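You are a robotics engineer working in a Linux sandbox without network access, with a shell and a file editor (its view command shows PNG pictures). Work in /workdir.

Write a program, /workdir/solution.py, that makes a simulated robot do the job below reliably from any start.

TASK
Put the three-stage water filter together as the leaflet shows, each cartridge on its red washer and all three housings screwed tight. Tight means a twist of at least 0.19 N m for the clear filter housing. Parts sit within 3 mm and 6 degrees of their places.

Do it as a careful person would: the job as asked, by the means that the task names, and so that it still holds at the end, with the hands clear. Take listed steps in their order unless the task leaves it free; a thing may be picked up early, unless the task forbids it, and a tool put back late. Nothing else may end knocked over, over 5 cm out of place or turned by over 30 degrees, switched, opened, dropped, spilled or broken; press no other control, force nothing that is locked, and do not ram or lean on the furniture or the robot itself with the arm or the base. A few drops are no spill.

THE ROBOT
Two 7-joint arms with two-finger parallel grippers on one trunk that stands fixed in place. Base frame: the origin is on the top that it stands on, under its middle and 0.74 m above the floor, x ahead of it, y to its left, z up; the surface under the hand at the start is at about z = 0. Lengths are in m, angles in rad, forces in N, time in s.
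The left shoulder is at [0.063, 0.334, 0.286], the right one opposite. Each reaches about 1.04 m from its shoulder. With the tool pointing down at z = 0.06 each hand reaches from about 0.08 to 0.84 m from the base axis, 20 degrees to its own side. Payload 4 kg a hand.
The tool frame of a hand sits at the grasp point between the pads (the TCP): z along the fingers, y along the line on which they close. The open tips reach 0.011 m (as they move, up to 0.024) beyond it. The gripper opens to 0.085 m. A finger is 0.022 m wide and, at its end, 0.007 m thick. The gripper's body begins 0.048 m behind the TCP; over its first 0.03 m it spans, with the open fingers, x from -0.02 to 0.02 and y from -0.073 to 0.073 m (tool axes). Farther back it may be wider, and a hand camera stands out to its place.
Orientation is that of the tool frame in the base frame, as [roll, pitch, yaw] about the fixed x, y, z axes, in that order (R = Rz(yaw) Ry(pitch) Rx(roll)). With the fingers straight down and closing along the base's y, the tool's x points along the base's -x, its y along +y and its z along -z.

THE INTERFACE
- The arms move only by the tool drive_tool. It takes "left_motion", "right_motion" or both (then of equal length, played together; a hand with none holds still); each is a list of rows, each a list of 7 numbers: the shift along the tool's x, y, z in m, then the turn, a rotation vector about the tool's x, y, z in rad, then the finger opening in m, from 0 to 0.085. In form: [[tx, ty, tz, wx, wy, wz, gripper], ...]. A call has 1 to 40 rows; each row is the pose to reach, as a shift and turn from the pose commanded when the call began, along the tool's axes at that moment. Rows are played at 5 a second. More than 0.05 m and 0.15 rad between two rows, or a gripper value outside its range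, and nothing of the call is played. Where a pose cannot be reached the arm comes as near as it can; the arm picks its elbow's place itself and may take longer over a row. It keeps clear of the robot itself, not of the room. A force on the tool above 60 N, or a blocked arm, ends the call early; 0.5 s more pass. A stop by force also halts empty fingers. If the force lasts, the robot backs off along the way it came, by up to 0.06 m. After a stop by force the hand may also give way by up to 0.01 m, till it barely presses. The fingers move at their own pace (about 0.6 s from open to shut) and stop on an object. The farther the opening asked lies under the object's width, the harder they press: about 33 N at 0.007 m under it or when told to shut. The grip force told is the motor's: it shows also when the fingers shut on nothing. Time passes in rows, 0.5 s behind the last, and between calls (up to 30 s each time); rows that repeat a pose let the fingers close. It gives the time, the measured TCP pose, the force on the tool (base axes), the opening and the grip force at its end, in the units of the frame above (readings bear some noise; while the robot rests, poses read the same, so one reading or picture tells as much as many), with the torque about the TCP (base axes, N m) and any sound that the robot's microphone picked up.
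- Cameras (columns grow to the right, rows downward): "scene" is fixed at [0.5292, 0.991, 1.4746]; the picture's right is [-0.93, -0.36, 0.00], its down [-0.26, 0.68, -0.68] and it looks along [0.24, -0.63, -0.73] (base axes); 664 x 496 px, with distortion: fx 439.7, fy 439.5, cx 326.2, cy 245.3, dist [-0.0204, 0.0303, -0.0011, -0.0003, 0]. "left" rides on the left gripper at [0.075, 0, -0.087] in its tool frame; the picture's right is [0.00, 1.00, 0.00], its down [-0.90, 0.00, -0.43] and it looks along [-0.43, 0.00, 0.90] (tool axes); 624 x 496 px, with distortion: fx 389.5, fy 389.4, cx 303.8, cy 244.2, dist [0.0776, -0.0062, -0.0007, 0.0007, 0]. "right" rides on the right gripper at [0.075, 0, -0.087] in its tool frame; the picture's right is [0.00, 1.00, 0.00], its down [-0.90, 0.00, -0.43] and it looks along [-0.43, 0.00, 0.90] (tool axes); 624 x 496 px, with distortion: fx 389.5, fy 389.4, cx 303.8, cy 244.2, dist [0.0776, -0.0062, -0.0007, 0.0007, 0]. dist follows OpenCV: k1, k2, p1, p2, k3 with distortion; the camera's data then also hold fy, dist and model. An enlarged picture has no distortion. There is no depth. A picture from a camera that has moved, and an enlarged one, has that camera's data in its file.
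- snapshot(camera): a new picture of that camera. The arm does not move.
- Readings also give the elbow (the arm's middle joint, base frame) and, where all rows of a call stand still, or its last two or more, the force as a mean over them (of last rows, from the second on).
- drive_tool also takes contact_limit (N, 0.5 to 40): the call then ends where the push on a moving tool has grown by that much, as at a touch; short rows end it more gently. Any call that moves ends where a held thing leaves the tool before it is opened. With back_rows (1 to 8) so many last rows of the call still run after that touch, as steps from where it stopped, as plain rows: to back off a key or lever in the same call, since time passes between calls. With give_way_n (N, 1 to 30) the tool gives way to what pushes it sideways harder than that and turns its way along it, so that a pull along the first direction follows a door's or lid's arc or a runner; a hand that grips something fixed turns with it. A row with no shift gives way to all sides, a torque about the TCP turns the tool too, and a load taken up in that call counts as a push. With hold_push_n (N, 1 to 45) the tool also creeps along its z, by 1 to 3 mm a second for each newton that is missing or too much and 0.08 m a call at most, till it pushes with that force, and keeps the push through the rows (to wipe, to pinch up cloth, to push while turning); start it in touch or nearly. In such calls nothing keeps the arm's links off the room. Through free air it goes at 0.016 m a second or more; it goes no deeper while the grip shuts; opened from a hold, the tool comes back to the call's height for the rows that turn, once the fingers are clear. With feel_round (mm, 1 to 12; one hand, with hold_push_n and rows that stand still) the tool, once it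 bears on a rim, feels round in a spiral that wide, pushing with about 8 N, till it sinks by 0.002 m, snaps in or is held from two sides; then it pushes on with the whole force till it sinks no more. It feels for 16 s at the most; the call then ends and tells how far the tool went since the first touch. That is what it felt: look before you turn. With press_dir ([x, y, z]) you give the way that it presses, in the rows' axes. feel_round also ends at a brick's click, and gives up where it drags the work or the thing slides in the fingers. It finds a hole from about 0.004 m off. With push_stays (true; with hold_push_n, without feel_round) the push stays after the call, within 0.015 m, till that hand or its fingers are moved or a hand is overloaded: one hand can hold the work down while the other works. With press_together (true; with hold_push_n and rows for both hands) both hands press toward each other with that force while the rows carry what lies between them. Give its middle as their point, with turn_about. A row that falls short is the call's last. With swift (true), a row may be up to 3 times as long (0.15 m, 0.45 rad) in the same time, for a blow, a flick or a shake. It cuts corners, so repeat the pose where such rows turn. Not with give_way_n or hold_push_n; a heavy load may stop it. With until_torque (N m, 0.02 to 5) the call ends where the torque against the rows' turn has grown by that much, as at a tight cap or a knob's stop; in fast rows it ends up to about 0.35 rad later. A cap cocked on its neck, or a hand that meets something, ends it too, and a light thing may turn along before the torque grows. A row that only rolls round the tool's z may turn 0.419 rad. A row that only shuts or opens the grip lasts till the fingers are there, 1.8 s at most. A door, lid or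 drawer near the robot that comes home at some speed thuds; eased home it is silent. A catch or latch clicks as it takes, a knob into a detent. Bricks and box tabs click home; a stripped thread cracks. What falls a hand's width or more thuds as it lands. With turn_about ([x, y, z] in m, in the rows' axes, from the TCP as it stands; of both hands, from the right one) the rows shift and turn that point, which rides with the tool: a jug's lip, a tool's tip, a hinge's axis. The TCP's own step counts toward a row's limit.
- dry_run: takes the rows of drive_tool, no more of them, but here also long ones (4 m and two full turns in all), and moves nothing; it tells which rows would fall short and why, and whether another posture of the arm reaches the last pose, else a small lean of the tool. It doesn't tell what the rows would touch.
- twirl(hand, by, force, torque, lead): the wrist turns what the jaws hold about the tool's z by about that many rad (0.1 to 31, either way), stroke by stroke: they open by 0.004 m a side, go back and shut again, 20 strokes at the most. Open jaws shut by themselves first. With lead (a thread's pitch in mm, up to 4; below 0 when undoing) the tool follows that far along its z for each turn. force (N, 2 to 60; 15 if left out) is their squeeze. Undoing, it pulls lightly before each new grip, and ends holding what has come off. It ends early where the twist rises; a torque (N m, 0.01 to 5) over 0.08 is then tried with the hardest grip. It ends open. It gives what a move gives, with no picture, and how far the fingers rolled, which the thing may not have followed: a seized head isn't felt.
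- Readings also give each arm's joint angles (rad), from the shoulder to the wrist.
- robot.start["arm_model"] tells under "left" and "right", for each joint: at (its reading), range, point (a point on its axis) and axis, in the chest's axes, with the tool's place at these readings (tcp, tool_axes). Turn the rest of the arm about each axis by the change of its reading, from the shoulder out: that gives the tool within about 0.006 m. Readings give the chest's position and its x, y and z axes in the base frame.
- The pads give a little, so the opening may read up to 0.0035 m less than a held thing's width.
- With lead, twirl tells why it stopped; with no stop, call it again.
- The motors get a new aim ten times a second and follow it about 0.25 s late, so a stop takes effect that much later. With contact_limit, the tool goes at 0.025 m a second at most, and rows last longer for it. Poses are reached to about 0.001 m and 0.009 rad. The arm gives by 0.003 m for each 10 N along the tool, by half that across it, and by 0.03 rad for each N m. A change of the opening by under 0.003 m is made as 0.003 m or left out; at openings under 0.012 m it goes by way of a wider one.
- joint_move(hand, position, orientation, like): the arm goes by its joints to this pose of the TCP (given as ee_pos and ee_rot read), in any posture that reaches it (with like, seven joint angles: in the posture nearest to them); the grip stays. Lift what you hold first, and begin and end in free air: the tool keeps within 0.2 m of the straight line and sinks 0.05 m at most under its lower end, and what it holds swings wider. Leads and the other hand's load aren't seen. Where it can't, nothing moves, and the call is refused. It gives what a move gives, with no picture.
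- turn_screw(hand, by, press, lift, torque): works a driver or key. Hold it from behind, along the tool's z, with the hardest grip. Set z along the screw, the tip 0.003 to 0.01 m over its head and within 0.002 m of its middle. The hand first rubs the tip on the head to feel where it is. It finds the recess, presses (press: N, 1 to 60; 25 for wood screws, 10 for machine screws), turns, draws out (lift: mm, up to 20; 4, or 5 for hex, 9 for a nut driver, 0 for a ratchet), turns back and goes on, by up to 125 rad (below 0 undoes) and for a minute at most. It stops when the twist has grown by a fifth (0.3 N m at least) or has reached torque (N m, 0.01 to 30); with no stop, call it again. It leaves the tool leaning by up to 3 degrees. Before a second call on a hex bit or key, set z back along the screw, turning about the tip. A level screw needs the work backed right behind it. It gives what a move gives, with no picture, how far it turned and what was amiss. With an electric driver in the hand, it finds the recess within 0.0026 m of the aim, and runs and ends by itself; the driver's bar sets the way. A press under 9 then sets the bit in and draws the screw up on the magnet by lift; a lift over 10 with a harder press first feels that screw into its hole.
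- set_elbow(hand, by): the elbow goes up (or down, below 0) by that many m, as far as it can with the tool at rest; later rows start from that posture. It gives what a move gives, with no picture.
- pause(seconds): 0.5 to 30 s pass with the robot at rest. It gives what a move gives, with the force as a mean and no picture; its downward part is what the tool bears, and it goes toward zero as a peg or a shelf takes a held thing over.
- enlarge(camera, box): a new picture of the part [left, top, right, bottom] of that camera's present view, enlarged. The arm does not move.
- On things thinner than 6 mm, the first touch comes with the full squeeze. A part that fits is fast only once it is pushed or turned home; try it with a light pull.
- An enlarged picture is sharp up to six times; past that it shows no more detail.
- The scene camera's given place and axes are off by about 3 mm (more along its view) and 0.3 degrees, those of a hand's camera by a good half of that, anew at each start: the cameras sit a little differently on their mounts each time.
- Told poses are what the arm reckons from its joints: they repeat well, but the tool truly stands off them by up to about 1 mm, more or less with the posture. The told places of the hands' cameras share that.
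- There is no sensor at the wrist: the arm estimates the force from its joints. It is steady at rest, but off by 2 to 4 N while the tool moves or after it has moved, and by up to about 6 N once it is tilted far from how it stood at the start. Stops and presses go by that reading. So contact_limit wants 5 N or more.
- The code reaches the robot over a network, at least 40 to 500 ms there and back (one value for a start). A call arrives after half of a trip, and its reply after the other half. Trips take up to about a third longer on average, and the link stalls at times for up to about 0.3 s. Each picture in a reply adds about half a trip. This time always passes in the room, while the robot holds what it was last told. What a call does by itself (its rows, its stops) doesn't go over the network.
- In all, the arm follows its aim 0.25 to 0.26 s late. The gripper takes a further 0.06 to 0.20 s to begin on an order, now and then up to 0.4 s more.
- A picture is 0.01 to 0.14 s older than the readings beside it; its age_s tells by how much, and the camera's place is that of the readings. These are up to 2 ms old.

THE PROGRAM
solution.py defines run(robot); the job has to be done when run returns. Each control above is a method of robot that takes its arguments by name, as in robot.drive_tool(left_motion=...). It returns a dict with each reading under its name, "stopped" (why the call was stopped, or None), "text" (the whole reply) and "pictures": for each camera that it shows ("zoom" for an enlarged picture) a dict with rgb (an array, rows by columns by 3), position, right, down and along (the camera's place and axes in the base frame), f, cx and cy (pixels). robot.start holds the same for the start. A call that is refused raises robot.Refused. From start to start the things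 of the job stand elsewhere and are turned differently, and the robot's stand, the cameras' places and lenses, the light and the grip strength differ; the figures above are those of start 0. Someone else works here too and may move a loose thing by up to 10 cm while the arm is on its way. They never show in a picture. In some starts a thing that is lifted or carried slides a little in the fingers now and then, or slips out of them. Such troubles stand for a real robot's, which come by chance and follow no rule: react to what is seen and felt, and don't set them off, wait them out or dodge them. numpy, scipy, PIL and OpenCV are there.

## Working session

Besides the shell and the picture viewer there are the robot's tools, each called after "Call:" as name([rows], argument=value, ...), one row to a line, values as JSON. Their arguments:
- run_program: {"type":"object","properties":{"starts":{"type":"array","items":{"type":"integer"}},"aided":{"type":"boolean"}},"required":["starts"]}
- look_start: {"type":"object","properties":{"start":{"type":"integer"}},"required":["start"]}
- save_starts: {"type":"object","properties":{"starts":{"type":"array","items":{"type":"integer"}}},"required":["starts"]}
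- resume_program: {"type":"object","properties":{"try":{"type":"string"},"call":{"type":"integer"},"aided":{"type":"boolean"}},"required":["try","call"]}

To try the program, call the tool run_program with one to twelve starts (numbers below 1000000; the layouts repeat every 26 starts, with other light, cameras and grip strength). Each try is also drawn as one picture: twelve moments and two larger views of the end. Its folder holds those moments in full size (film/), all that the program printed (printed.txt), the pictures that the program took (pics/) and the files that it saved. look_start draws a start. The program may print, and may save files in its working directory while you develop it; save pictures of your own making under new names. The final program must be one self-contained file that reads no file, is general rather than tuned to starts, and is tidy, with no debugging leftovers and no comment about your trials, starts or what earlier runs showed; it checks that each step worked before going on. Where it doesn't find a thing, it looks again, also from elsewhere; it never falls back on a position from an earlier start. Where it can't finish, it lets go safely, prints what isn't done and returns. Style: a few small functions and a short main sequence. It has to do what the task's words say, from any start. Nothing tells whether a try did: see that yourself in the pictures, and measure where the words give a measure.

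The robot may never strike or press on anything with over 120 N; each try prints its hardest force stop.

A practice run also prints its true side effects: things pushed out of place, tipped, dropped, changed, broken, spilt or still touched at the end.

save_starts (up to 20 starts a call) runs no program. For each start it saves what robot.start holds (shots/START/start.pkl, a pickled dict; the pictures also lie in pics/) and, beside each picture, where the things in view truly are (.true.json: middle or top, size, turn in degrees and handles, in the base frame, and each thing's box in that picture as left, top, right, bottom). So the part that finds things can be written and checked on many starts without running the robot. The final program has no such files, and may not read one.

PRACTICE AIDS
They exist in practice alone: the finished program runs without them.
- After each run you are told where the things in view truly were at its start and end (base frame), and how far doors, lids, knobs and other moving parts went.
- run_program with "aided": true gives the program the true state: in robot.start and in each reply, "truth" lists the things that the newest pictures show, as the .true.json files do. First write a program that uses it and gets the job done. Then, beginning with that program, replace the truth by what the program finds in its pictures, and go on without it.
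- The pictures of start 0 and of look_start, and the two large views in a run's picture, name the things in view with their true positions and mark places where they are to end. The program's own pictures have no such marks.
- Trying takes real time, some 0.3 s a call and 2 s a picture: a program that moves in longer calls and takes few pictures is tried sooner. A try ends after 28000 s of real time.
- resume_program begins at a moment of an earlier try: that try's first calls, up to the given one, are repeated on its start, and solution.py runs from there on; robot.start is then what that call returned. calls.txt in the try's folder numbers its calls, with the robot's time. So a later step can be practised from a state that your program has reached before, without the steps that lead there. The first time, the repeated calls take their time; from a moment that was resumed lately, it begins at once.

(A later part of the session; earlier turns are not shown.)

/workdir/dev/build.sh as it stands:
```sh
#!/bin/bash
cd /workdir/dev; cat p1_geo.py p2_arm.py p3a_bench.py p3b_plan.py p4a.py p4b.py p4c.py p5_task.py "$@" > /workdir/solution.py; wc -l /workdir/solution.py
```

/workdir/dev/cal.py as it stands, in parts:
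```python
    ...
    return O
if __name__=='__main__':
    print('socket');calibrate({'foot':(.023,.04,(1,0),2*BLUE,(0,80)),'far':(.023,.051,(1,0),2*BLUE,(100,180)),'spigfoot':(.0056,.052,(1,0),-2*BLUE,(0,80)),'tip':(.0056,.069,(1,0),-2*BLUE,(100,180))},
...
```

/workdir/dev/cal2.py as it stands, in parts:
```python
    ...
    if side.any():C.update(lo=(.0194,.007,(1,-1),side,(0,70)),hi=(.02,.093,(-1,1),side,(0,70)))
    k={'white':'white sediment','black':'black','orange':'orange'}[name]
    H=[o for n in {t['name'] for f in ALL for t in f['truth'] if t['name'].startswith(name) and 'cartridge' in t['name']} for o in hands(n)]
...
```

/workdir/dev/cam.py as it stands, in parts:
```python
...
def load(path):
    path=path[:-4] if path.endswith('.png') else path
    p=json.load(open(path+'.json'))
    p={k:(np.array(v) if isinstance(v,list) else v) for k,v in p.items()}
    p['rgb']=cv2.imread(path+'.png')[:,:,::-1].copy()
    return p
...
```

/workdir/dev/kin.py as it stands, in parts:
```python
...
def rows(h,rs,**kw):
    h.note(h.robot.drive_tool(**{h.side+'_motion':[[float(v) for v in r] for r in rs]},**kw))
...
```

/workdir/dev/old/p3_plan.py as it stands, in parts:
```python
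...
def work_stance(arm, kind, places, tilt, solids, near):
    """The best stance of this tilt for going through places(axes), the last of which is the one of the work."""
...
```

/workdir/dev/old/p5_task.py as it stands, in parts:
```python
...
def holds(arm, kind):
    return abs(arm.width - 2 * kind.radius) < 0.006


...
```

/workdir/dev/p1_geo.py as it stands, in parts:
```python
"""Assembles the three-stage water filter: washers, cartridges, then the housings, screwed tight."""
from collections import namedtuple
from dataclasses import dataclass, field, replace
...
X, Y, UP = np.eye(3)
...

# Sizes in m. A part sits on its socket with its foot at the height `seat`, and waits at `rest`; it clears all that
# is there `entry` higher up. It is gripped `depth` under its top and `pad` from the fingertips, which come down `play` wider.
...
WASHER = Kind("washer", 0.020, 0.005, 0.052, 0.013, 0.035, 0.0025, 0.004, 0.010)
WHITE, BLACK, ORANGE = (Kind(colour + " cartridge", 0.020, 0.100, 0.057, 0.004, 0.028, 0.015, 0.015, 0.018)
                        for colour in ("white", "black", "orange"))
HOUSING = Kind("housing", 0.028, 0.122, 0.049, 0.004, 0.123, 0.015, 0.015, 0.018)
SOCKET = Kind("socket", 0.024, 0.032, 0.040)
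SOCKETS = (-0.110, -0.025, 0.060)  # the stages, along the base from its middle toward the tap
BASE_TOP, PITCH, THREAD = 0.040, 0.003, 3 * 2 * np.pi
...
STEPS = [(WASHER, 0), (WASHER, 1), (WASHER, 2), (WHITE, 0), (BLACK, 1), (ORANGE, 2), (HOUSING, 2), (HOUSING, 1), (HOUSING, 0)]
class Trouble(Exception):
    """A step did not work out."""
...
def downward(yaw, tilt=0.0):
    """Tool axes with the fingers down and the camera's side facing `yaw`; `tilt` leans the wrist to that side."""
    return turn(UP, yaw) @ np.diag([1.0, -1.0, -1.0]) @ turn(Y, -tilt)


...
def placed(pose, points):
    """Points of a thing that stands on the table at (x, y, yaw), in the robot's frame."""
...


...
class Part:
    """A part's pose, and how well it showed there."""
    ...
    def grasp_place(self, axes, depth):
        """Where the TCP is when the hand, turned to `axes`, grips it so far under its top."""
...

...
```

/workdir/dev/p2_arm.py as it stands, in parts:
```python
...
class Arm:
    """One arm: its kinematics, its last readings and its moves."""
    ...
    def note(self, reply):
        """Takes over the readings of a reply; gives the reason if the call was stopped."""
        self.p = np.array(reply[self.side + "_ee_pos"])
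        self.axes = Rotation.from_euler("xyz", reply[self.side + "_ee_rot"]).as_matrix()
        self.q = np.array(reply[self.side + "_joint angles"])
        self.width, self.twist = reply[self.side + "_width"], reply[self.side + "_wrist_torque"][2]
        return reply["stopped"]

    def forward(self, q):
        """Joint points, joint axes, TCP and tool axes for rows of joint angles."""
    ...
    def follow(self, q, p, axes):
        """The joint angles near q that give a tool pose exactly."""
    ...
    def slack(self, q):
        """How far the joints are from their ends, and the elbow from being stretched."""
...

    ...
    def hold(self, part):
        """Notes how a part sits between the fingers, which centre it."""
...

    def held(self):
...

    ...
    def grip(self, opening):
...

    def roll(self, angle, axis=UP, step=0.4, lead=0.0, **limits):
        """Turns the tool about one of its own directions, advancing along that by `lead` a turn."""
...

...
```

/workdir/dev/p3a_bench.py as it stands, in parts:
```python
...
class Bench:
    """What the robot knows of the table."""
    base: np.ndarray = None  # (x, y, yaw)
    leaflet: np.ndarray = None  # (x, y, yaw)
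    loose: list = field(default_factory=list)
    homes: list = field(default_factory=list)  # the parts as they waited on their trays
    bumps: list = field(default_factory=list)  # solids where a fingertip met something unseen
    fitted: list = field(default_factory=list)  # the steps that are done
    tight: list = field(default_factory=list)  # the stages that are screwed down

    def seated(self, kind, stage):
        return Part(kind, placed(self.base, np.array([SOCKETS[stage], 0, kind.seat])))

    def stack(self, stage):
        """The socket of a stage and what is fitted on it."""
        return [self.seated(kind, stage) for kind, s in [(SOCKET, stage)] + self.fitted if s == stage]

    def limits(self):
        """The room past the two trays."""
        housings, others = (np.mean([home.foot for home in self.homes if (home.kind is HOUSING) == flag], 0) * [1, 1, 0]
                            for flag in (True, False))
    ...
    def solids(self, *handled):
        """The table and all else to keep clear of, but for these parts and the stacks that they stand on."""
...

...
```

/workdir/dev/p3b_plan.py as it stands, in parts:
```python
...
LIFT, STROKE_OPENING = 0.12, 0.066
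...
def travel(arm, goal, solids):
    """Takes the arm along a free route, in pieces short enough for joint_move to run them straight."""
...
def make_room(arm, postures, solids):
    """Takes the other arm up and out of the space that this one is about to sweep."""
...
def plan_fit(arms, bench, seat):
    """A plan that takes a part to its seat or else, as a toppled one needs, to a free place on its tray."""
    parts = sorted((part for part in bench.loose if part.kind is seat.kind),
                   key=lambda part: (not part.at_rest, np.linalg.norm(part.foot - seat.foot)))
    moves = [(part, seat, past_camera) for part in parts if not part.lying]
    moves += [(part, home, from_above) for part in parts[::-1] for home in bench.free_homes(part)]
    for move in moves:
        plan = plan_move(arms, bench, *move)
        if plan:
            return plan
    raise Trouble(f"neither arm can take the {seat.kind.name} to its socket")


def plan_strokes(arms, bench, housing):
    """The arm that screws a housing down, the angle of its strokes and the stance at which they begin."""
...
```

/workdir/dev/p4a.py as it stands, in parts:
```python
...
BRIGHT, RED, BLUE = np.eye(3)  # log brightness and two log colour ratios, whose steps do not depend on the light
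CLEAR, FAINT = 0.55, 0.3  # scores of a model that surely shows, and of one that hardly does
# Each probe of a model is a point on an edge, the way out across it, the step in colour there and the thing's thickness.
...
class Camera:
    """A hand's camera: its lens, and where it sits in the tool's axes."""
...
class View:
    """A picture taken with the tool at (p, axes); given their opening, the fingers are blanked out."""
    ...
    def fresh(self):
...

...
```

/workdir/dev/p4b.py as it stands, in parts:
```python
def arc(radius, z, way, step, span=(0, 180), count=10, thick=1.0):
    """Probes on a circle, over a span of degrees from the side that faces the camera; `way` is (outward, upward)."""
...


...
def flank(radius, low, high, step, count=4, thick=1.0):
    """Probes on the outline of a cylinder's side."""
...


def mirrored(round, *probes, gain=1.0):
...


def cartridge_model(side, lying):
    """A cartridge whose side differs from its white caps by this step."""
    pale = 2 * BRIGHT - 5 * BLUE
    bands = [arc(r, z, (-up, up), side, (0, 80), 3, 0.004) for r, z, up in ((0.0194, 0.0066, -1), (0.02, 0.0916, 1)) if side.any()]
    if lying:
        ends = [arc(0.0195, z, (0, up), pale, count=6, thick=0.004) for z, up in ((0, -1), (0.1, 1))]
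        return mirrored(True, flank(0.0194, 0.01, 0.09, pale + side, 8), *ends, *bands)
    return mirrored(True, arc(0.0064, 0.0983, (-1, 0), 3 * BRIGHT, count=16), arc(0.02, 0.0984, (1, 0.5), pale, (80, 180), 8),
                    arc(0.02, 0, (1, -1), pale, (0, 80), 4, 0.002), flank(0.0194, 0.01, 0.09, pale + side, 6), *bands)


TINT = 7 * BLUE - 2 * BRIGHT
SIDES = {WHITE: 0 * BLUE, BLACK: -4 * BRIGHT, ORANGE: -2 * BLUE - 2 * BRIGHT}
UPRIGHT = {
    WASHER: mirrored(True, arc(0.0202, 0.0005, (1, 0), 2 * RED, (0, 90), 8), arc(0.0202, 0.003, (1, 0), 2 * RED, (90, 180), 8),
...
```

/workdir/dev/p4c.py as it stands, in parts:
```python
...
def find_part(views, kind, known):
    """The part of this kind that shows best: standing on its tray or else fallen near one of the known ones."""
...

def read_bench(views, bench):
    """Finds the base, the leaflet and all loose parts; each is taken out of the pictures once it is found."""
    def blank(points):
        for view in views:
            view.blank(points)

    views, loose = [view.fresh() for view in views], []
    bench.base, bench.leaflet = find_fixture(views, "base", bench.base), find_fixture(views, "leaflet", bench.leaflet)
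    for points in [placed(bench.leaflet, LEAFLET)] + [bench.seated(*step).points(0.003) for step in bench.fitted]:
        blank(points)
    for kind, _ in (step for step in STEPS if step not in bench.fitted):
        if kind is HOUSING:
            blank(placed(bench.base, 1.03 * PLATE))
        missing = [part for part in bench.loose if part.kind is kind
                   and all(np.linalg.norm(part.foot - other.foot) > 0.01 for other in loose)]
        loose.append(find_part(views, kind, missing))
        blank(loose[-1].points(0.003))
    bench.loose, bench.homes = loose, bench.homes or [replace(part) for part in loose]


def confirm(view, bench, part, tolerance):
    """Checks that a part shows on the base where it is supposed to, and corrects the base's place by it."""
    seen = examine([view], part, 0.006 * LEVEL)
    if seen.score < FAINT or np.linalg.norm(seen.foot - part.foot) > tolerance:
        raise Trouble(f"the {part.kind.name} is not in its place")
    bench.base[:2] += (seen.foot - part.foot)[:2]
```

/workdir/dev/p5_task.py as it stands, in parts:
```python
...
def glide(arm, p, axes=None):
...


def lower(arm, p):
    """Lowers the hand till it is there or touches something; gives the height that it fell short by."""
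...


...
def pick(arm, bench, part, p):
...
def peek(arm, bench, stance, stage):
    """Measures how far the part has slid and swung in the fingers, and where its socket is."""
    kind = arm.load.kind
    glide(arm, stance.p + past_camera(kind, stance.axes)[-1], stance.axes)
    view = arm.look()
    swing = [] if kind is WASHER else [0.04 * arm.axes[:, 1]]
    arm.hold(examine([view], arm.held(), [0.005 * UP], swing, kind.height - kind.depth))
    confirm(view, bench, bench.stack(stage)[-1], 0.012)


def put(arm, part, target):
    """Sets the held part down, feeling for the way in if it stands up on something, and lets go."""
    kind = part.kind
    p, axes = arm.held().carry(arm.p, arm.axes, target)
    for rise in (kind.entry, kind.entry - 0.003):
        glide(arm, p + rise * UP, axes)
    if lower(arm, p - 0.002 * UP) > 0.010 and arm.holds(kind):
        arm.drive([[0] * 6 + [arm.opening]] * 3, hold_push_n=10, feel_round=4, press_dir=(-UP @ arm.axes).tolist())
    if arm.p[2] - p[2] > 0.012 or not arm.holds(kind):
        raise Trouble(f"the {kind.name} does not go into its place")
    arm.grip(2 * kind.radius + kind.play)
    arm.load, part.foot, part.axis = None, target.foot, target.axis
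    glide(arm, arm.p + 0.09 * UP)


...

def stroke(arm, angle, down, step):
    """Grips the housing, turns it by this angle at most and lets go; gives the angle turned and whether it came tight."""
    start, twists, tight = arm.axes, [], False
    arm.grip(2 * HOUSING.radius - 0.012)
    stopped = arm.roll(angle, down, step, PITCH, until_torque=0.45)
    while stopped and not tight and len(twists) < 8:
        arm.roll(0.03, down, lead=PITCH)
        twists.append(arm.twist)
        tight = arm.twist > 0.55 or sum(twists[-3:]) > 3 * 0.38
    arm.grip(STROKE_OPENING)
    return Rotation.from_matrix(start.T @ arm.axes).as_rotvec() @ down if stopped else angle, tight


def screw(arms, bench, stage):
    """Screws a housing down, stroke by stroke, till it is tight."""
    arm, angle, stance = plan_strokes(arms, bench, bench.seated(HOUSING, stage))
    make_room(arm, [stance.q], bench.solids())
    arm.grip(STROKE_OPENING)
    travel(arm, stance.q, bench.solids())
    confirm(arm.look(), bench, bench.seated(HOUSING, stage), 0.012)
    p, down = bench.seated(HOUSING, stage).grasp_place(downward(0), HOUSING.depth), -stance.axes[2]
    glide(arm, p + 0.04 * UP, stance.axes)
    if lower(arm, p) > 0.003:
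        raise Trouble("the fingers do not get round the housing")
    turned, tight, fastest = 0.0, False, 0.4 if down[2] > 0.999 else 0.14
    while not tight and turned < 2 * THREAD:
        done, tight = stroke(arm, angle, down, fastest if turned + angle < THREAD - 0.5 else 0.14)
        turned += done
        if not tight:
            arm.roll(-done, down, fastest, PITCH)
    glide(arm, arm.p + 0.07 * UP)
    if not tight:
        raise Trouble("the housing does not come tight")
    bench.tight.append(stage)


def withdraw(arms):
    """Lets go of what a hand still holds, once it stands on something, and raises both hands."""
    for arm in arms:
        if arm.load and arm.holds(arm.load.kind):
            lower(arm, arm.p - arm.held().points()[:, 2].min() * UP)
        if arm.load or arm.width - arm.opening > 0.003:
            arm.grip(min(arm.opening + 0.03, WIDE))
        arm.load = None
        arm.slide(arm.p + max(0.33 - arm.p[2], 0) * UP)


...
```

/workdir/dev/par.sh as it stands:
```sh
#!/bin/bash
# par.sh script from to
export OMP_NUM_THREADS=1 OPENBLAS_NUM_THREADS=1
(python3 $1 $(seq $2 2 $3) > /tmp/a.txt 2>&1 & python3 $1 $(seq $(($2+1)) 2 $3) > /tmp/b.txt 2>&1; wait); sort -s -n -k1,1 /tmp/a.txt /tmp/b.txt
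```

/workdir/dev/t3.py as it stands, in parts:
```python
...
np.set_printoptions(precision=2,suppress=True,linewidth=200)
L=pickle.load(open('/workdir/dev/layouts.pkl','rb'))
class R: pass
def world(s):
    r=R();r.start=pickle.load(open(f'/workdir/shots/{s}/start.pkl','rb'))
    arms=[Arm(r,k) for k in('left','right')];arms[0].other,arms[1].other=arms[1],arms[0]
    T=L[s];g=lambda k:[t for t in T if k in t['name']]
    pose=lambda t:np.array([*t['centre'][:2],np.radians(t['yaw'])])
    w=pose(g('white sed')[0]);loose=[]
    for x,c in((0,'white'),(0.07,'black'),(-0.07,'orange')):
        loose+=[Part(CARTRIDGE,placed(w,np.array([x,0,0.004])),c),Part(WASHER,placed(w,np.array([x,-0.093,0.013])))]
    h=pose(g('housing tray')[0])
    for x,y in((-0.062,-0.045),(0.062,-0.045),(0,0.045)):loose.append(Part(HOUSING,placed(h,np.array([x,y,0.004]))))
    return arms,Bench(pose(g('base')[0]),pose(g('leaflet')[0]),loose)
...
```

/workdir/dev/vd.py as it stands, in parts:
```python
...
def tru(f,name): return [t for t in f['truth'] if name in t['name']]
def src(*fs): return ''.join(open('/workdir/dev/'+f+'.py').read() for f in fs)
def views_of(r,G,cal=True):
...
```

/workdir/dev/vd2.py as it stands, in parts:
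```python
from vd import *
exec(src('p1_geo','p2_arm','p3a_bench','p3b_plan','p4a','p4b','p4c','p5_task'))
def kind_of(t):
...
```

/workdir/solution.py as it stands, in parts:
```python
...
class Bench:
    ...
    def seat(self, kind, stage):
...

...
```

```bash
cd /workdir/dev; python3 - <<'EOF'
import re
def sub(f,a,b):
    s=open(f).read(); assert s.count(a)==1,(f,a,s.count(a)); open(f,'w').write(s.replace(a,b))
s=open('p4a.py').read()
sub('p4b.py',open('p4b.py').read().split('def cartridge_model')[1].split('TINT =')[0],'''(side, lying):
    """A cartridge whose side differs from its white caps by this step."""
    pale = 2 * BRIGHT - 5 * BLUE
    bands = [arc(r, z, (-up, up), side, (0, 75), 3 if lying else 6, 0.004)
             for r, z, up in ((0.0193, 0.0066, -1), (0.02, 0.0918, 1)) if side.any()]
    if lying:
        ends = [arc(0.0195, z, (0, up), pale, count=6, thick=0.004) for z, up in ((0, -1), (0.1, 1))]
        return mirrored(True, flank(0.0194, 0.01, 0.09, pale + side, 8), *ends, *bands)
    hole = [arc(0.00645, 0.0984, (-1, 0), 3 * BRIGHT, span, count) for span, count in (((0, 100), 12), ((100, 180), 6))]
    return mirrored(True, *hole, arc(0.0199, 0.0984, (1, 0.5), pale, (90, 180), 8), flank(0.0194, 0.01, 0.07, pale + side, 6),
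                    *(bands or [arc(0.02, 0, (1, -1), pale, (0, 75), 6, 0.002)]))


''')
sub('p1_geo.py','from collections import namedtuple','from collections import Counter, namedtuple')
sub('p4c.py',open('p4c.py').read().split('def read_bench')[1].split('def confirm')[0],'''(views, bench):
    """Finds the base, the leaflet and all loose parts; each is taken out of the pictures once it is found."""
    def blank(*things):
        for view, points in product(views, things):
            view.blank(points)

    views = [view.fresh() for view in views]
    bench.base, bench.leaflet = find_fixture(views, "base", bench.base), find_fixture(views, "leaflet", bench.leaflet)
    blank(placed(bench.leaflet, LEAFLET), *[bench.seated(*step).points(0.003) for step in bench.fitted])
    seen = {last: anyhow(views, last, 0.01) for last in bench.loose}
    loose = [part for part in seen.values() if part.score > CLEAR]
    blank(*[part.points(0.003) for part in loose])
    wanted = Counter(step[0] for step in STEPS if step not in bench.fitted) - Counter(part.kind for part in loose)
    for kind in wanted.elements():
        if kind is HOUSING:
            blank(placed(bench.base, 1.03 * PLATE))
        loose.append(find_part(views, kind, [last for last in seen if last.kind is kind and seen[last] not in loose]))
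        blank(loose[-1].points(0.003))
    bench.loose, bench.homes = loose, bench.homes or [replace(part) for part in loose]


''')
sub('p3b_plan.py','''    parts = sorted((part for part in bench.loose if part.kind is seat.kind),
                   key=lambda part: (not part.at_rest, np.linalg.norm(part.foot - seat.foot)))
''','''    parts = sorted((part for part in bench.loose if part.kind is seat.kind), key=lambda part: np.linalg.norm(part.foot - seat.foot))
''')
sub('p5_task.py','''    swing = [] if kind is WASHER else [0.04 * arm.axes[:, 1]]
    arm.hold(examine([view], arm.held(), [0.005 * UP], swing, kind.height - kind.depth))
''','''    shifts = [0.005 * UP] + [0.002 * np.cross(arm.axes[:, 1], UP)] * (kind in SIDES)
    arm.hold(examine([view], arm.held(), shifts, [0.04 * arm.axes[:, 1]] * (kind is not WASHER), kind.height - kind.depth))
''')
EOF
cat > /workdir/dev/log.py <<'EOF'


# ======== dev shim: logs only
import pickle, traceback
np.set_printoptions(precision=1, suppress=True, linewidth=200)
META, CLOCK, TAG, TRUTH, FORCE = [], [0], ["start"], [None], {}
def log(*a): print(f"{CLOCK[0]:.0f}", *[round(float(x), 4) if isinstance(x, float) else x for x in a], flush=True)
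_note = Arm.note
def note(self, reply):
    CLOCK[0] = reply["time"]; FORCE[self.side] = np.array(reply[self.side + "_force"])
    if reply["stopped"] and not any(w in reply["stopped"] for w in ("contact", "torque", "twist")): log("STOPPED", reply["stopped"][:90])
    return _note(self, reply)
Arm.note = note
def look(self):
    r = self.robot.snapshot(camera=self.side); picture = r["pictures"][self.side]; TRUTH[0] = r.get("truth")
    self.camera = self.camera or Camera(picture, self.p, self.axes)
    META.append(dict(tag=TAG[-1], side=self.side, p=self.p, axes=self.axes, width=self.width, truth=r.get("truth"), q=self.q, t=CLOCK[0]))
    view = View(self.camera, picture["rgb"], self.p, self.axes, self.width)
    return view
Arm.look = look
def true_of(part, truth=None):
    name = {"w": "washer" if part.kind is WASHER else "white", "b": "black", "o": "orange", "h": "filter housing", "s": "base"}[part.kind.name[0]]
    c = [t for t in truth or TRUTH[0] or [] if name in t["name"] and (part.kind not in SIDES or "cartridge" in t["name"])]
    if not c: return "-"
    if part.kind is SOCKET:
        t = c[0]; return min((part.foot - placed([*t["centre"][:2], np.radians(t["yaw"])], np.array([x, 0, .04])) for x in SOCKETS), key=np.linalg.norm) * 1e3
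    t = min(c, key=lambda t: np.linalg.norm(t["centre"] - part.middle))
    return f"{(part.middle - t['centre']) * 1e3}" + (f" tilt {t['tilt']} vs {np.degrees(np.arccos(min(part.axis[2], 1))):.1f}" if t["tilt"] > 1.5 or part.axis[2] < .9996 else "")
def tagged(name, tag):
    f = globals()[name]
    def g(*a, **k):
        TAG.append(tag(*a))
        try: return f(*a, **k)
        except Trouble as e:
            if not hasattr(e, "told"): e.told = log("TROUBLE in", TAG[-1], e)
            raise
        finally: TAG.pop()
    globals()[name] = g
def after(name, report):
    f = globals()[name]
    def g(*a, **k):
        r = f(*a, **k); report(r, *a); return r
    globals()[name] = g
def told_survey(r, views, bench):
    T = [t for m in META[-len(views):] for t in m["truth"] or []]
    log("bench", len(views), bench.base * [1e3, 1e3, 57.3], *[f"\n      {p.kind.name} {p.foot * 1e3} {p.score:.2f} err {true_of(p, T)}" for p in bench.loose if len(META) > len(views) or p.score < .55])
after("read_bench", told_survey)
after("anyhow", lambda r, *a: TAG[-1][0] == "pick" and log("  see", r.kind.name, f"{r.score:.2f}", r.at_rest, true_of(r)))
after("examine", lambda r, *a: TAG[-1][0] in ("peek", "check", "screw") and log("  ", TAG[-1][0], r.kind.name, f"{r.score:.2f}", "moved", (r.foot - a[1].foot) * 1e3, "err", true_of(r)))
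after("lower", lambda r, arm, p: log("  lower short", round(r * 1e3, 1), FORCE[arm.side]))
after("plan_fit", lambda r, *a: log("==", r.part.kind.name, r.arm.side, "lying" * bool(r.part.lying), "to", r.target.foot * 1e3, "tilt", round(np.degrees(np.arccos(-r.put.axes[2, 2]))), f"cost {r.pick.cost:.1f} {r.put.cost:.1f}"))
STROKES = []
after("stroke", lambda r, arm, *a: STROKES.append(r[0]))
after("screw", lambda r, *a: (log("  screwed", len(STROKES), round(sum(STROKES), 2)), STROKES.clear()))
tagged("survey", lambda *a: "survey")
tagged("approach", lambda bench, plan: ("pick", plan.part.kind.name))
tagged("peek", lambda arm, bench, stance, stage: ("peek", arm.load.kind.name, stage))
tagged("fit", lambda arms, bench, kind, stage: ("check", kind.name, stage))
tagged("screw", lambda arms, bench, stage: ("screw", stage))
_run = run
def run(robot):
    try: _run(robot)
    except Exception: log(traceback.format_exc()[-900:])
    pickle.dump(META, open("meta.pkl", "wb"))
    print(" " * 2000)
EOF
cat > /workdir/dev/mock.py <<'EOF'
import pickle,sys,time,traceback
import numpy as np
exec(''.join(open('/workdir/dev/'+f+'.py').read() for f in('p1_geo','p2_arm','p3a_bench','p3b_plan','p4a','p4b','p4c','p5_task')))
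np.set_printoptions(precision=3,suppress=True,linewidth=200)
L=pickle.load(open('/workdir/dev/layouts.pkl','rb'))
def world(s,jit=None):
    T=L[s%26];g=lambda k:[t for t in T if k in t['name']]
    pose=lambda t,d=0:np.array([*t['centre'][:2],np.radians(t['yaw']+d)])+(0 if jit is None else jit.uniform(-1,1,3)*[.015,.008,.08])
    w=pose(g('white sed')[0]);loose=[]
    for x,c in((0,WHITE),(0.07,BLACK),(-0.07,ORANGE)):
        loose+=[Part(c,placed(w,np.array([x,0,0.004]))),Part(WASHER,placed(w,np.array([x,-0.093,0.013])))]
    h=pose(g('housing tray')[0])
    for x,y in((-0.062,-0.045),(0.062,-0.045),(0,0.045)):loose.append(Part(HOUSING,placed(h,np.array([x,y,0.004]))))
    return Bench(pose(g('base')[0]),pose(g('leaflet')[0],-90),loose,[replace(p) for p in loose])
class Mock:
    class Refused(Exception):pass
    def __init__(s,n):
        s.start=pickle.load(open(f'/workdir/shots/{n%26}/start.pkl','rb'));s.bench=world(n,np.random.default_rng(n) if n>=26 else None)
        s.k={k:Arm(s,k) for k in('left','right')};s.t=0;s.calls=0;s.turned=0;s.warn=[];s.w={k:0.085 for k in s.k}
        for a in s.k.values():a.q=a.follow(a.q,a.p,a.axes)
    def reply(s,stopped=None):
        r={'stopped':stopped,'time':s.t};s.calls+=1;s.t+=0.7
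        for k,a in s.k.items():
            _,_,p,ax=(v[0] for v in a.forward(a.q))
            r.update({k+'_ee_pos':p,k+'_ee_rot':Rotation.from_matrix(ax).as_euler('xyz'),k+'_joint angles':a.q,k+'_width':s.w[k],k+'_wrist_torque':[0,0,0.7 if s.turned>18.8 else .1],k+'_force':[0,0,0]})
        return r
    def pause(s,seconds):s.t+=seconds;return s.reply()
    def joint_move(s,hand,position,orientation,like):
        a=s.k[hand];s.t+=np.abs(a.q-like).max()/0.45;a.q=np.array(like);s.turned=0;return s.reply()
    def drive_tool(s,left_motion=None,right_motion=None,**kw):
        k='left' if left_motion else 'right';rows=np.array(left_motion or right_motion);a=s.k[k]
        assert 1<=len(rows)<=40
        d=np.diff(np.vstack([np.zeros(7),rows]),axis=0)
        assert np.linalg.norm(d[:,:3],axis=1).max()<=.05 and (np.linalg.norm(d[:,3:6],axis=1).max()<=.15 or np.abs(d[:,3:5]).max()<1e-9) and 0<=rows[-1,6]<=.085,rows
        _,_,p,ax=(v[0] for v in a.forward(a.q))
        for r in rows:
            a.q=a.follow(a.q,p+ax@r[:3],ax@Rotation.from_rotvec(r[3:6]).as_matrix());s.t+=0.2
            if a.slack(a.q)<-0.0:s.warn.append(f'limit {k} {a.q.round(2)}')
        o=rows[-1,6];s.w[k]=o+0.012 if min(abs(o-0.028),abs(o-0.044))<1e-6 else o
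        if 'until_torque' in kw:
            s.turned+=rows[-1,5]
            if s.turned>18.8:return s.reply('torque')
        return s.reply()
class Cam:
    def calibrate(s,v):pass
def _look(s):s.camera=Cam();return s.robot
Arm.look=_look
def find_fixture(v,name,known=None):return v[0].bench.base
def read_bench(v,b):
    if not b.homes:
        w=v[0].bench;b.base,b.leaflet,b.loose,b.homes=w.base,w.leaflet,w.loose,w.homes
def anyhow(v,part,shift):return replace(part,score=1)
def examine(v,part,*a):return replace(part,score=1)
LOG=[]
_print=print
def print(*a,**k):LOG.append(' '.join(map(str,a)))
if __name__=='__main__':
  for n in map(int,sys.argv[1:]):
    m=Mock(n);t=time.time();LOG.clear()
    try:run(m);res=LOG
    except Exception as e:res='FAIL '+traceback.format_exc()[-500:]
    _print(n,res,f'sim {m.t:.0f}s calls {m.calls} cpu {time.time()-t:.0f}s',m.warn[:1],flush=True)
EOF
export OMP_NUM_THREADS=1; (python3 w2.py > /tmp/w2.txt 2>&1 &  python3 mock.py 0 1; wait); cat /tmp/w2.txt
```

```text
0 ['The filter is assembled.'] sim 438s calls 295 cpu 8s []
1 ['The filter is assembled.'] sim 480s calls 307 cpu 13s ['limit right [ 1.5  -0.92  0.73  1.73  0.66  2.09  0.62]']
('check', 1) 50 mean [0.47 0.16 0.   0.72 0.  ] std [0.64 0.64 0.  ] max [2.24 1.53 0.   0.75 0.  ] min [0.68 0.  ]
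('check', 2) 48 mean [0.16 0.   0.   0.88 0.  ] std [0.7  0.66 0.  ] max [1.59 1.81 0.   0.94 0.  ] min [0.77 0.  ]
('check', 3) 37 mean [-0.57  0.13  0.    0.66  0.  ] std [0.87 0.54 0.  ] max [2.11 1.4  0.   0.85 0.  ] min [0.3 0. ]
('high', 1) 50 mean [-3.85 -0.24 -0.    0.4   4.23] std [2.48 1.45 0.  ] max [8.93 2.81 0.   0.44 9.21] min [0.3  0.44]
('high', 2) 48 mean [-6.12 -0.07 -0.    0.76  6.17] std [2.63 0.75 0.  ] max [11.7   1.92  0.    0.83 11.74] min [0.62 2.1 ]
('high', 3) 37 mean [-4.09  0.2   0.    0.34  4.24] std [2.44 1.23 0.  ] max [12.88  4.05  0.    0.58 13.16] min [0.13 1.07]
('peek', 0) 50 mean [0.42 0.08 0.   0.72 0.  ] std [0.59 0.57 0.  ] max [1.5  1.71 0.   0.83 0.  ] min [0.37 0.  ]
('peek', 1) 48 mean [ 0.26 -0.    0.    0.73  0.  ] std [0.6  0.62 0.  ] max [1.65 1.67 0.   0.76 0.  ] min [0.66 0.  ]
('peek', 2) 38 mean [-0.04  0.09  0.    0.73  0.  ] std [0.76 0.63 0.  ] max [1.98 1.39 0.   0.84 0.  ] min [0.51 0.  ]
('pick', 0, 'housing') 41 mean [-0.54  0.43  0.    0.81  1.03] std [0.64 0.54 0.  ] max [1.68 1.58 0.   0.93 1.52] min [0.44 0.91]
('pick', 0, 'rtridge') 48 mean [0.16 0.11 0.   0.89 0.99] std [0.6 0.6 0. ] max [1.56 1.73 0.   0.96 1.  ] min [0.71 0.97]
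('pick', 0, 'washer') 50 mean [0.11 0.15 0.   0.77 1.  ] std [0.58 0.64 0.  ] max [1.61 1.61 0.   0.79 1.01] min [0.75 0.99]
('pick', 1, 'housing') 41 mean [-0.32  0.33  0.    0.83  0.97] std [0.55 0.46 0.  ] max [1.18 1.34 0.   0.92 1.01] min [0.49 0.91]
('pick', 1, 'rtridge') 48 mean [0.11 0.12 0.   0.91 1.  ] std [0.44 0.47 0.  ] max [0.98 1.55 0.   1.   1.  ] min [0.71 0.98]
('pick', 1, 'washer') 50 mean [0.11 0.08 0.   0.72 0.99] std [0.54 0.5  0.  ] max [1.51 1.08 0.   0.78 1.  ] min [0.62 0.93]
('screw', 'cart') 38 mean [0.45 0.1  0.   0.75 0.  ] std [0.69 0.54 0.  ] max [2.15 1.24 0.   0.85 0.  ] min [0.62 0.  ]
('screw', 'z') 38 mean [0.45 0.1  1.04 0.64 0.  ] std [0.69 0.54 1.05] max [2.15 1.24 3.36 0.81 0.  ] min [-0.02  0.  ]
('screw', 3) 38 mean [-0.05  0.27  0.    0.69  0.  ] std [0.74 0.99 0.  ] max [3.16 5.39 0.   0.82 0.  ] min [0.19 0.  ]
('screwed', 'cart') 35 mean [0.16 0.26 0.   0.78 0.  ] std [0.87 0.8  0.  ] max [2.11 1.65 0.   0.87 0.  ] min [0.57 0.  ]
('screwed', 'z') 35 mean [0.16 0.26 1.55 0.58 0.  ] std [0.87 0.8  2.14] max [ 2.11  1.65 12.48  0.7   0.  ] min [-0.02  0.  ]
('screwed', 3) 35 mean [-0.36  0.38  0.    0.62  0.  ] std [1.18 0.84 0.  ] max [5.79 3.58 0.   0.76 0.  ] min [0.17 0.  ]
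('wrong', 0) 50 mean [-0.13  0.17 -0.22  0.69  0.89] std [0.89 0.63 1.2 ] max [2.74 1.7  3.76 0.73 0.94] min [0.55 0.72]
('wrong', 1) 50 mean [-0.09  0.08 -0.43  0.4   0.54] std [0.71 0.5  0.76] max [1.83 1.11 2.14 0.51 0.7 ] min [0.23 0.34]
```

```bash
cd /workdir/dev; cat > ed.py <<'EOF'
def sub(f,a,b):
    s=open(f).read(); assert s.count(a)==1,(f,a,s.count(a)); open(f,'w').write(s.replace(a,b))
def swap(f,start,end,text):
    """replaces from `start` up to (not including) `end`"""
    s=open(f).read(); assert s.count(start)==1,(f,start,s.count(start)); i=s.index(start); j=s.index(end,i+1) if end else len(s)
    open(f,'w').write(s[:i]+text+s[j:])
EOF
python3 - <<'EOF'
from ed import *
swap('p1_geo.py','# Sizes in m.','SOCKET = ','''# Sizes in m. A part sits on its socket with its foot at the height `seat`, and waits at `rest`. It clears all that is
# there `entry` higher up, and has caught on something if it stops more than `snag` short. It is gripped `depth` under its
# top and `pad` from the fingertips, which come down `play` wider.
Kind = namedtuple("Kind", "name radius height seat rest entry snag depth pad play", defaults=[0.0] * 6)
WASHER = Kind("washer", 0.020, 0.005, 0.052, 0.013, 0.035, 0.009, 0.0025, 0.004, 0.010)
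WHITE, BLACK, ORANGE = (Kind(colour + " cartridge", 0.020, 0.100, 0.057, 0.004, 0.028, 0.005, 0.015, 0.015, 0.018)
                        for colour in ("white", "black", "orange"))
HOUSING = Kind("housing", 0.028, 0.122, 0.049, 0.004, 0.123, 0.002, 0.015, 0.015, 0.018)
''')
sub('p4a.py','0.55, 0.3 ','0.55, 0.25 ')
sub('p3a_bench.py','''    tight: list = field(default_factory=list)  # the stages that are screwed down

    def seated(self, kind, stage):
        return Part(kind, placed(self.base, np.array([SOCKETS[stage], 0, kind.seat])))
''','''    turned: list = field(default_factory=lambda: [0.0] * 3)  # how far each housing is screwed on
    tight: list = field(default_factory=list)  # the stages that are screwed down

    def seated(self, kind, stage):
        sunk = PITCH * min(self.turned[stage], THREAD) / (2 * np.pi) if kind is HOUSING else 0
        return Part(kind, placed(self.base, np.array([SOCKETS[stage], 0, kind.seat - sunk])))
''')
sub('p5_task.py','''    if lower(arm, p - 0.002 * UP) > 0.010 and arm.holds(kind):
''','''    if lower(arm, p - 0.002 * UP) > kind.snag + 0.002 and arm.holds(kind):
''')
sub('p5_task.py','''    if arm.p[2] - p[2] > 0.012 or not arm.holds(kind):
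''','''    if arm.p[2] - p[2] > kind.snag + 0.004 or not arm.holds(kind):
''')
swap('p5_task.py','def stroke','def withdraw','''def stroke(arm, angle, down, step):
    """Grips the housing, turns it by this angle at most and lets go; gives the angle turned and whether it came tight."""
    start, twists, tight = arm.axes, [], False
    arm.grip(2 * HOUSING.radius - 0.012)
    stiff = arm.roll(angle, down, step, PITCH, until_torque=0.45) or arm.twist > 0.38
    while stiff and not tight and len(twists) < 8:
        arm.roll(0.03, down, lead=PITCH)
        twists.append(arm.twist)
        tight = arm.twist > 0.55 or sum(twists[-3:]) > 3 * 0.38
    arm.grip(STROKE_OPENING)
    return Rotation.from_matrix(start.T @ arm.axes).as_rotvec() @ down if stiff else angle, tight


def screw(arms, bench, stage):
    """Screws a housing down, stroke by stroke, till it is tight."""
    arm, angle, stance = plan_strokes(arms, bench, bench.seated(HOUSING, stage))
    make_room(arm, [stance.q], bench.solids())
    arm.grip(STROKE_OPENING)
    travel(arm, stance.q, bench.solids())
    view = arm.look()
    for kind in (HOUSING, STEPS[3 + stage][0]):
        confirm(view, bench, bench.seated(kind, stage), 0.012)
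    p, down = bench.seated(HOUSING, stage).grasp_place(downward(0), HOUSING.depth), -stance.axes[2]
    glide(arm, p + 0.04 * UP, stance.axes)
    if lower(arm, p) > 0.003:
        raise Trouble("the fingers do not get round the housing")
    tight, fastest, limit = False, 0.4 if down[2] > 0.999 else 0.14, bench.turned[stage] + 2 * THREAD
    while not tight and bench.turned[stage] < limit:
        done, tight = stroke(arm, angle, down, fastest if bench.turned[stage] + angle < THREAD - 0.5 else 0.14)
        bench.turned[stage] += done
        if not tight:
            arm.roll(-done, down, fastest, PITCH)
    glide(arm, arm.p + 0.07 * UP)
    if not tight or bench.turned[stage] < THREAD - np.pi:
        raise Trouble("the housing binds before it is down" if tight else "the housing does not come tight")
    bench.tight.append(stage)


''')
EOF
./par.sh mock.py 0 51; ./build.sh log.py
```

```text
0 ['The filter is assembled.'] sim 438s calls 295 cpu 7s []
1 ['The filter is assembled.'] sim 480s calls 307 cpu 13s ['limit right [ 1.5  -0.92  0.73  1.73  0.66  2.09  0.62]']
2 ['The filter is assembled.'] sim 510s calls 321 cpu 18s ['limit left [ 1.29  0.99 -0.55  0.22  0.49  1.96  0.45]']
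3 ['The filter is assembled.'] sim 495s calls 312 cpu 13s []
4 ['The filter is assembled.'] sim 507s calls 314 cpu 12s []
5 ['The filter is assembled.'] sim 511s calls 329 cpu 16s []
6 ['The filter is assembled.'] sim 496s calls 314 cpu 13s []
7 ['The filter is assembled.'] sim 501s calls 306 cpu 13s ['limit right [ 1.41  0.99  0.43  0.26 -0.38  1.91 -2.64]']
8 ['The filter is assembled.'] sim 484s calls 308 cpu 13s []
9 ['The filter is assembled.'] sim 485s calls 309 cpu 15s ['limit right [ 1.5  -0.9   0.73  1.74  0.63  2.06  0.58]']
10 ['The filter is assembled.'] sim 507s calls 319 cpu 19s []
11 ['The filter is assembled.'] sim 498s calls 312 cpu 15s []
12 ['The filter is assembled.'] sim 426s calls 288 cpu 7s []
13 ['The filter is assembled.'] sim 496s calls 314 cpu 12s []
14 ['The filter is assembled.'] sim 506s calls 315 cpu 13s []
15 ['The filter is assembled.'] sim 511s calls 317 cpu 26s []
16 ['The filter is assembled.'] sim 487s calls 302 cpu 13s ['limit right [ 1.51 -0.94  0.73  1.72  0.68  2.1   0.63]']
17 ['The filter is assembled.'] sim 481s calls 306 cpu 12s ['limit right [ 1.49 -0.91  0.73  1.74  0.64  2.07  0.6 ]']
18 ['Trying again: the washer does not get to its socket.', 'Trying again: the washer does not get to its socket.', 'Trying again: the washer does not get to its socket.', 'Trying again: the washer does not get to its socket.', 'Trying again: the washer does not get to its socket.', 'Giving up: the washer does not get to its socket. Not done: fitting the washer of stage 1, fitting the washer of stage 2, fitting the washer of stage 3, fitting the white cartridge of stage 1, fitting the black cartridge of stage 2, fitting the orange cartridge of stage 3, fitting the housing of stage 3, fitting the housing of stage 2, fitting the housing of stage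 1, tightening stage 1, tightening stage 2, tightening stage 3.'] sim 784s calls 579 cpu 36s []
19 ['The filter is assembled.'] sim 488s calls 303 cpu 13s ['limit right [ 1.38  1.09  0.43  0.22 -0.4   1.85 -2.89]']
20 ['The filter is assembled.'] sim 495s calls 309 cpu 13s []
21 ['The filter is assembled.'] sim 480s calls 307 cpu 14s []
22 ['The filter is assembled.'] sim 473s calls 307 cpu 15s ['limit right [-1.75 -0.9  -0.82  1.62 -0.72  2.1   0.9 ]']
23 ['The filter is assembled.'] sim 495s calls 312 cpu 13s []
24 ['The filter is assembled.'] sim 514s calls 337 cpu 13s []
25 ['The filter is assembled.'] sim 520s calls 338 cpu 13s []
26 ['The filter is assembled.'] sim 444s calls 296 cpu 8s []
27 ['Trying again: the washer does not get to its socket.', 'Trying again: the washer does not get to its socket.', 'Trying again: the washer does not get to its socket.', 'Trying again: the washer does not get to its socket.', 'Trying again: the washer does not get to its socket.', 'Giving up: the washer does not get to its socket. Not done: fitting the washer of stage 3, fitting the white cartridge of stage 1, fitting the black cartridge of stage 2, fitting the orange cartridge of stage 3, fitting the housing of stage 3, fitting the housing of stage 2, fitting the housing of stage 1, tightening stage 1, tightening stage 2, tightening stage 3.'] sim 896s calls 683 cpu 35s ['limit right [ 1.5  -0.93  0.73  1.72  0.67  2.1   0.63]']
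28 ['The filter is assembled.'] sim 500s calls 320 cpu 18s ['limit left [ 1.24  0.96 -0.57  0.29  0.49  1.92  0.97]']
29 ['The filter is assembled.'] sim 487s calls 307 cpu 12s []
30 ['The filter is assembled.'] sim 511s calls 315 cpu 13s []
31 ['The filter is assembled.'] sim 508s calls 326 cpu 14s []
32 ['The filter is assembled.'] sim 495s calls 316 cpu 13s []
33 ['The filter is assembled.'] sim 499s calls 302 cpu 13s ['limit right [ 1.38  1.03  0.52  0.18 -0.48  1.95 -2.63]']
34 ['The filter is assembled.'] sim 489s calls 307 cpu 11s []
35 ['The filter is assembled.'] sim 482s calls 307 cpu 12s ['limit right [ 1.5  -0.9   0.73  1.75  0.63  2.05  0.57]']
36 ['The filter is assembled.'] sim 500s calls 315 cpu 16s []
37 ['The filter is assembled.'] sim 498s calls 312 cpu 13s []
38 ['The filter is assembled.'] sim 428s calls 287 cpu 8s []
39 ['The filter is assembled.'] sim 515s calls 320 cpu 13s []
40 ['The filter is assembled.'] sim 507s calls 316 cpu 13s []
41 ['The filter is assembled.'] sim 510s calls 314 cpu 21s []
42 ['The filter is assembled.'] sim 493s calls 309 cpu 12s ['limit right [ 1.5  -0.93  0.73  1.72  0.67  2.09  0.63]']
43 ['The filter is assembled.'] sim 482s calls 307 cpu 11s ['limit right [ 1.49 -0.91  0.73  1.73  0.65  2.07  0.61]']
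44 ['The filter is assembled.'] sim 495s calls 306 cpu 13s ['limit right [ 1.36  1.05  0.53  0.04 -0.52  2.06 -2.68]']
45 ['The filter is assembled.'] sim 546s calls 329 cpu 13s ['limit right [ 1.3   0.95 -0.49  0.32 -2.61 -1.76 -0.67]']
46 ['Trying again: the washer does not get to its socket.', 'Trying again: the washer does not get to its socket.', 'Trying again: the washer does not get to its socket.', 'Trying again: the washer does not get to its socket.', 'Trying again: the washer does not get to its socket.', 'Giving up: the washer does not get to its socket. Not done: fitting the washer of stage 3, fitting the white cartridge of stage 1, fitting the black cartridge of stage 2, fitting the orange cartridge of stage 3, fitting the housing of stage 3, fitting the housing of stage 2, fitting the housing of stage 1, tightening stage 1, tightening stage 2, tightening stage 3.'] sim 909s calls 672 cpu 43s []
47 ['The filter is assembled.'] sim 549s calls 333 cpu 14s ['limit right [ 1.3   1.   -0.45  0.3  -2.6  -1.76 -0.91]']
48 ['The filter is assembled.'] sim 477s calls 309 cpu 15s ['limit right [-1.75 -0.9  -0.82  1.62 -0.72  2.1   0.9 ]']
49 ['The filter is assembled.'] sim 497s calls 314 cpu 12s []
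50 ['Trying again: the washer does not get to its socket.', 'Trying again: the washer does not get to its socket.', 'Trying again: the washer does not get to its socket.', 'Trying again: the washer does not get to its socket.', 'Trying again: the washer does not get to its socket.', 'Giving up: the washer does not get to its socket. Not done: fitting the washer of stage 3, fitting the white cartridge of stage 1, fitting the black cartridge of stage 2, fitting the orange cartridge of stage 3, fitting the housing of stage 3, fitting the housing of stage 2, fitting the housing of stage 1, tightening stage 1, tightening stage 2, tightening stage 3.'] sim 926s calls 674 cpu 50s []
51 ['The filter is assembled.'] sim 485s calls 309 cpu 12s []
1076 /workdir/solution.py
```

```bash
cd /workdir/dev; cat > m1.py <<'EOF'
from mock import *
import mock
from builtins import print
for n in (18,27,46,50):
    m=Mock(n);arms=[Arm(m,'left'),Arm(m,'right')];arms[0].other,arms[1].other=arms[::-1];b=m.bench
    print(n,b.base,[p.foot[:2] for p in b.loose if p.kind is WASHER])
    for arm in arms:
        for tilt in TILTS:
            r=[work_stance(arm,p,(tilt,WASHER.depth),from_above,b.solids(p),arm.q) for p in b.loose if p.kind is WASHER]
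            s=[work_stance(arm,b.seated(WASHER,i),(tilt,WASHER.depth),past_camera,b.solids(b.seated(WASHER,i)),arm.q) for i in range(3)]
            if any(r) and any(s) or tilt==0:print('  ',arm.side,round(np.degrees(tilt)),[x and round(x.cost,1) for x in r],[x and round(x.cost,1) for x in s])
EOF
OMP_NUM_THREADS=1 python3 m1.py; grep -n "def plan_move" -A40 old/p3_plan.py | head -70
```

```text
18 [ 0.212  0.192 -1.588] [array([0.171, 0.515]), array([0.162, 0.446]), array([0.179, 0.585])]
   left 0 [None, None, np.float64(1.7)] [None, None, None]
   left -10 [np.float64(2.0), None, np.float64(0.9)] [None, np.float64(2.5), np.float64(3.3)]
   left 20 [np.float64(1.2), None, np.float64(0.6)] [np.float64(2.1), np.float64(1.7), np.float64(2.8)]
   left -20 [np.float64(1.3), np.float64(2.4), np.float64(0.6)] [np.float64(2.1), np.float64(1.8), np.float64(1.9)]
   left 30 [np.float64(1.0), np.float64(1.8), np.float64(0.7)] [np.float64(1.3), np.float64(1.0), np.float64(1.7)]
   left -30 [np.float64(1.3), np.float64(2.0), np.float64(1.0)] [np.float64(1.4), np.float64(1.1), np.float64(1.5)]
   left -40 [np.float64(1.0), np.float64(1.3), np.float64(0.9)] [np.float64(1.6), np.float64(1.4), np.float64(2.3)]
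   right 0 [None, None, None] [np.float64(0.6), np.float64(0.3), None]
27 [ 0.215 -0.203 -1.656] [array([0.138, 0.118]), array([0.134, 0.048]), array([0.142, 0.188])]
   left 0 [None, np.float64(1.8), None] [np.float64(0.4), np.float64(0.4), None]
   left 10 [np.float64(2.6), np.float64(1.3), None] [np.float64(0.5), np.float64(0.5), np.float64(1.0)]
   left -10 [np.float64(2.4), np.float64(0.9), None] [np.float64(0.4), np.float64(0.4), np.float64(1.5)]
   left 20 [np.float64(2.1), np.float64(0.9), np.float64(3.5)] [np.float64(0.5), np.float64(0.6), np.float64(0.5)]
   left -20 [np.float64(1.6), np.float64(0.8), np.float64(3.1)] [np.float64(0.4), np.float64(0.4), np.float64(0.5)]
   left 30 [np.float64(1.9), None, np.float64(1.8)] [np.float64(0.5), np.float64(0.6), np.float64(0.6)]
   left -30 [np.float64(0.9), np.float64(3.7), np.float64(1.7)] [np.float64(0.4), np.float64(0.4), np.float64(0.9)]
   left -40 [np.float64(2.1), None, np.float64(1.2)] [np.float64(0.4), np.float64(0.6), np.float64(1.2)]
   right 0 [np.float64(0.6), np.float64(0.7), np.float64(0.6)] [np.float64(1.6), None, None]
   right 10 [np.float64(0.6), np.float64(1.2), np.float64(0.6)] [np.float64(1.0), np.float64(2.2), None]
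   right -10 [np.float64(0.7), np.float64(0.7), np.float64(0.7)] [np.float64(0.8), np.float64(2.0), None]
   right 20 [np.float64(0.8), np.float64(1.1), np.float64(0.6)] [np.float64(0.6), np.float64(1.2), np.float64(2.4)]
   right -20 [np.float64(0.7), np.float64(0.7), np.float64(0.7)] [np.float64(0.7), np.float64(1.3), np.float64(2.2)]
   right 30 [np.float64(1.0), np.float64(2.0), np.float64(1.1)] [np.float64(0.6), np.float64(0.7), np.float64(1.5)]
   right -30 [np.float64(1.1), np.float64(2.0), np.float64(1.2)] [np.float64(0.8), np.float64(0.9), np.float64(1.9)]
   right -40 [np.float64(2.0), None, np.float64(1.5)] [np.float64(0.8), np.float64(1.0), np.float64(1.6)]
46 [ 0.223 -0.205 -1.569] [array([0.179, 0.113]), array([0.179, 0.043]), array([0.179, 0.183])]
   left 0 [None, np.float64(1.3), None] [np.float64(0.4), np.float64(0.3), None]
   left 10 [np.float64(1.9), np.float64(0.5), None] [np.float64(0.4), np.float64(0.4), np.float64(0.9)]
   left -10 [np.float64(2.0), np.float64(0.5), None] [np.float64(0.4), np.float64(0.3), np.float64(1.5)]
   left 20 [np.float64(0.9), np.float64(0.5), np.float64(2.3)] [np.float64(0.4), np.float64(0.5), np.float64(0.6)]
   left -20 [np.float64(1.2), np.float64(0.6), np.float64(2.2)] [np.float64(0.4), np.float64(0.3), np.float64(0.5)]
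   left 30 [np.float64(0.6), np.float64(0.8), np.float64(1.3)] [np.float64(0.4), np.float64(0.5), np.float64(0.7)]
   left -30 [np.float64(0.9), np.float64(0.9), np.float64(1.7)] [np.float64(0.3), np.float64(0.3), np.float64(0.8)]
   left -40 [np.float64(0.9), np.float64(1.2), np.float64(0.9)] [np.float64(0.4), np.float64(0.7), np.float64(1.2)]
   right 0 [np.float64(0.6), np.float64(0.6), np.float64(0.6)] [np.float64(1.5), None, None]
   right 10 [np.float64(0.6), np.float64(0.6), np.float64(0.7)] [np.float64(0.9), np.float64(2.1), None]
   right -10 [np.float64(0.5), np.float64(0.6), np.float64(0.6)] [np.float64(0.6), np.float64(1.9), None]
   right 20 [np.float64(0.8), np.float64(0.7), np.float64(0.7)] [np.float64(0.6), np.float64(1.1), np.float64(2.2)]
   right -20 [np.float64(0.7), np.float64(0.6), np.float64(0.7)] [np.float64(0.6), np.float64(1.1), np.float64(1.8)]
   right 30 [np.float64(1.0), np.float64(1.0), np.float64(1.0)] [np.float64(0.6), np.float64(0.6), np.float64(1.3)]
   right -30 [np.float64(0.9), np.float64(0.9), np.float64(0.9)] [np.float64(0.6), np.float64(0.8), np.float64(1.3)]
   right -40 [np.float64(1.0), np.float64(2.0), np.float64(1.2)] [np.float64(0.7), np.float64(1.0), np.float64(1.4)]
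50 [ 0.18  -0.171 -1.604] [array([0.141, 0.12 ]), array([0.141, 0.05 ]), array([0.14, 0.19])]
   left 0 [None, np.float64(1.7), None] [np.float64(0.4), np.float64(0.4), None]
   left 10 [np.float64(2.2), np.float64(1.0), None] [np.float64(0.5), np.float64(0.4), np.float64(0.9)]
   left -10 [np.float64(2.3), np.float64(0.8), None] [np.float64(0.4), np.float64(0.4), np.float64(1.6)]
   left 20 [np.float64(1.5), np.float64(1.3), np.float64(2.9)] [np.float64(0.5), np.float64(0.5), np.float64(0.5)]
   left -20 [np.float64(1.5), np.float64(1.3), np.float64(2.9)] [np.float64(0.4), np.float64(0.4), np.float64(0.5)]
   left 30 [np.float64(1.5), None, np.float64(1.8)] [np.float64(0.4), np.float64(0.6), np.float64(0.7)]
   left -30 [np.float64(0.9), np.float64(3.7), np.float64(1.8)] [np.float64(0.4), np.float64(0.4), np.float64(0.8)]
   left -40 [np.float64(1.6), None, np.float64(1.3)] [np.float64(0.6), np.float64(0.5), np.float64(1.2)]
   right 0 [np.float64(0.5), np.float64(0.7), np.float64(0.6)] [np.float64(1.3), None, None]
   right 10 [np.float64(0.6), np.float64(0.6), np.float64(0.6)] [np.float64(0.7), np.float64(2.1), None]
   right -10 [np.float64(0.5), np.float64(0.6), np.float64(0.6)] [np.float64(0.5), np.float64(1.8), None]
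   right 20 [np.float64(0.8), np.float64(1.3), np.float64(0.7)] [np.float64(0.5), np.float64(1.0), np.float64(2.3)]
   right -20 [np.float64(0.7), np.float64(0.8), np.float64(0.7)] [np.float64(0.5), np.float64(1.0), np.float64(2.1)]
   right 30 [np.float64(1.0), np.float64(2.1), np.float64(1.1)] [np.float64(0.5), np.float64(0.6), np.float64(1.4)]
   right -30 [np.float64(0.8), np.float64(2.1), np.float64(1.0)] [np.float64(0.6), np.float64(0.9), np.float64(1.6)]
   right -40 [np.float64(1.5), None, np.float64(1.6)] [np.float64(0.9), np.float64(0.9), np.float64(1.3)]
```

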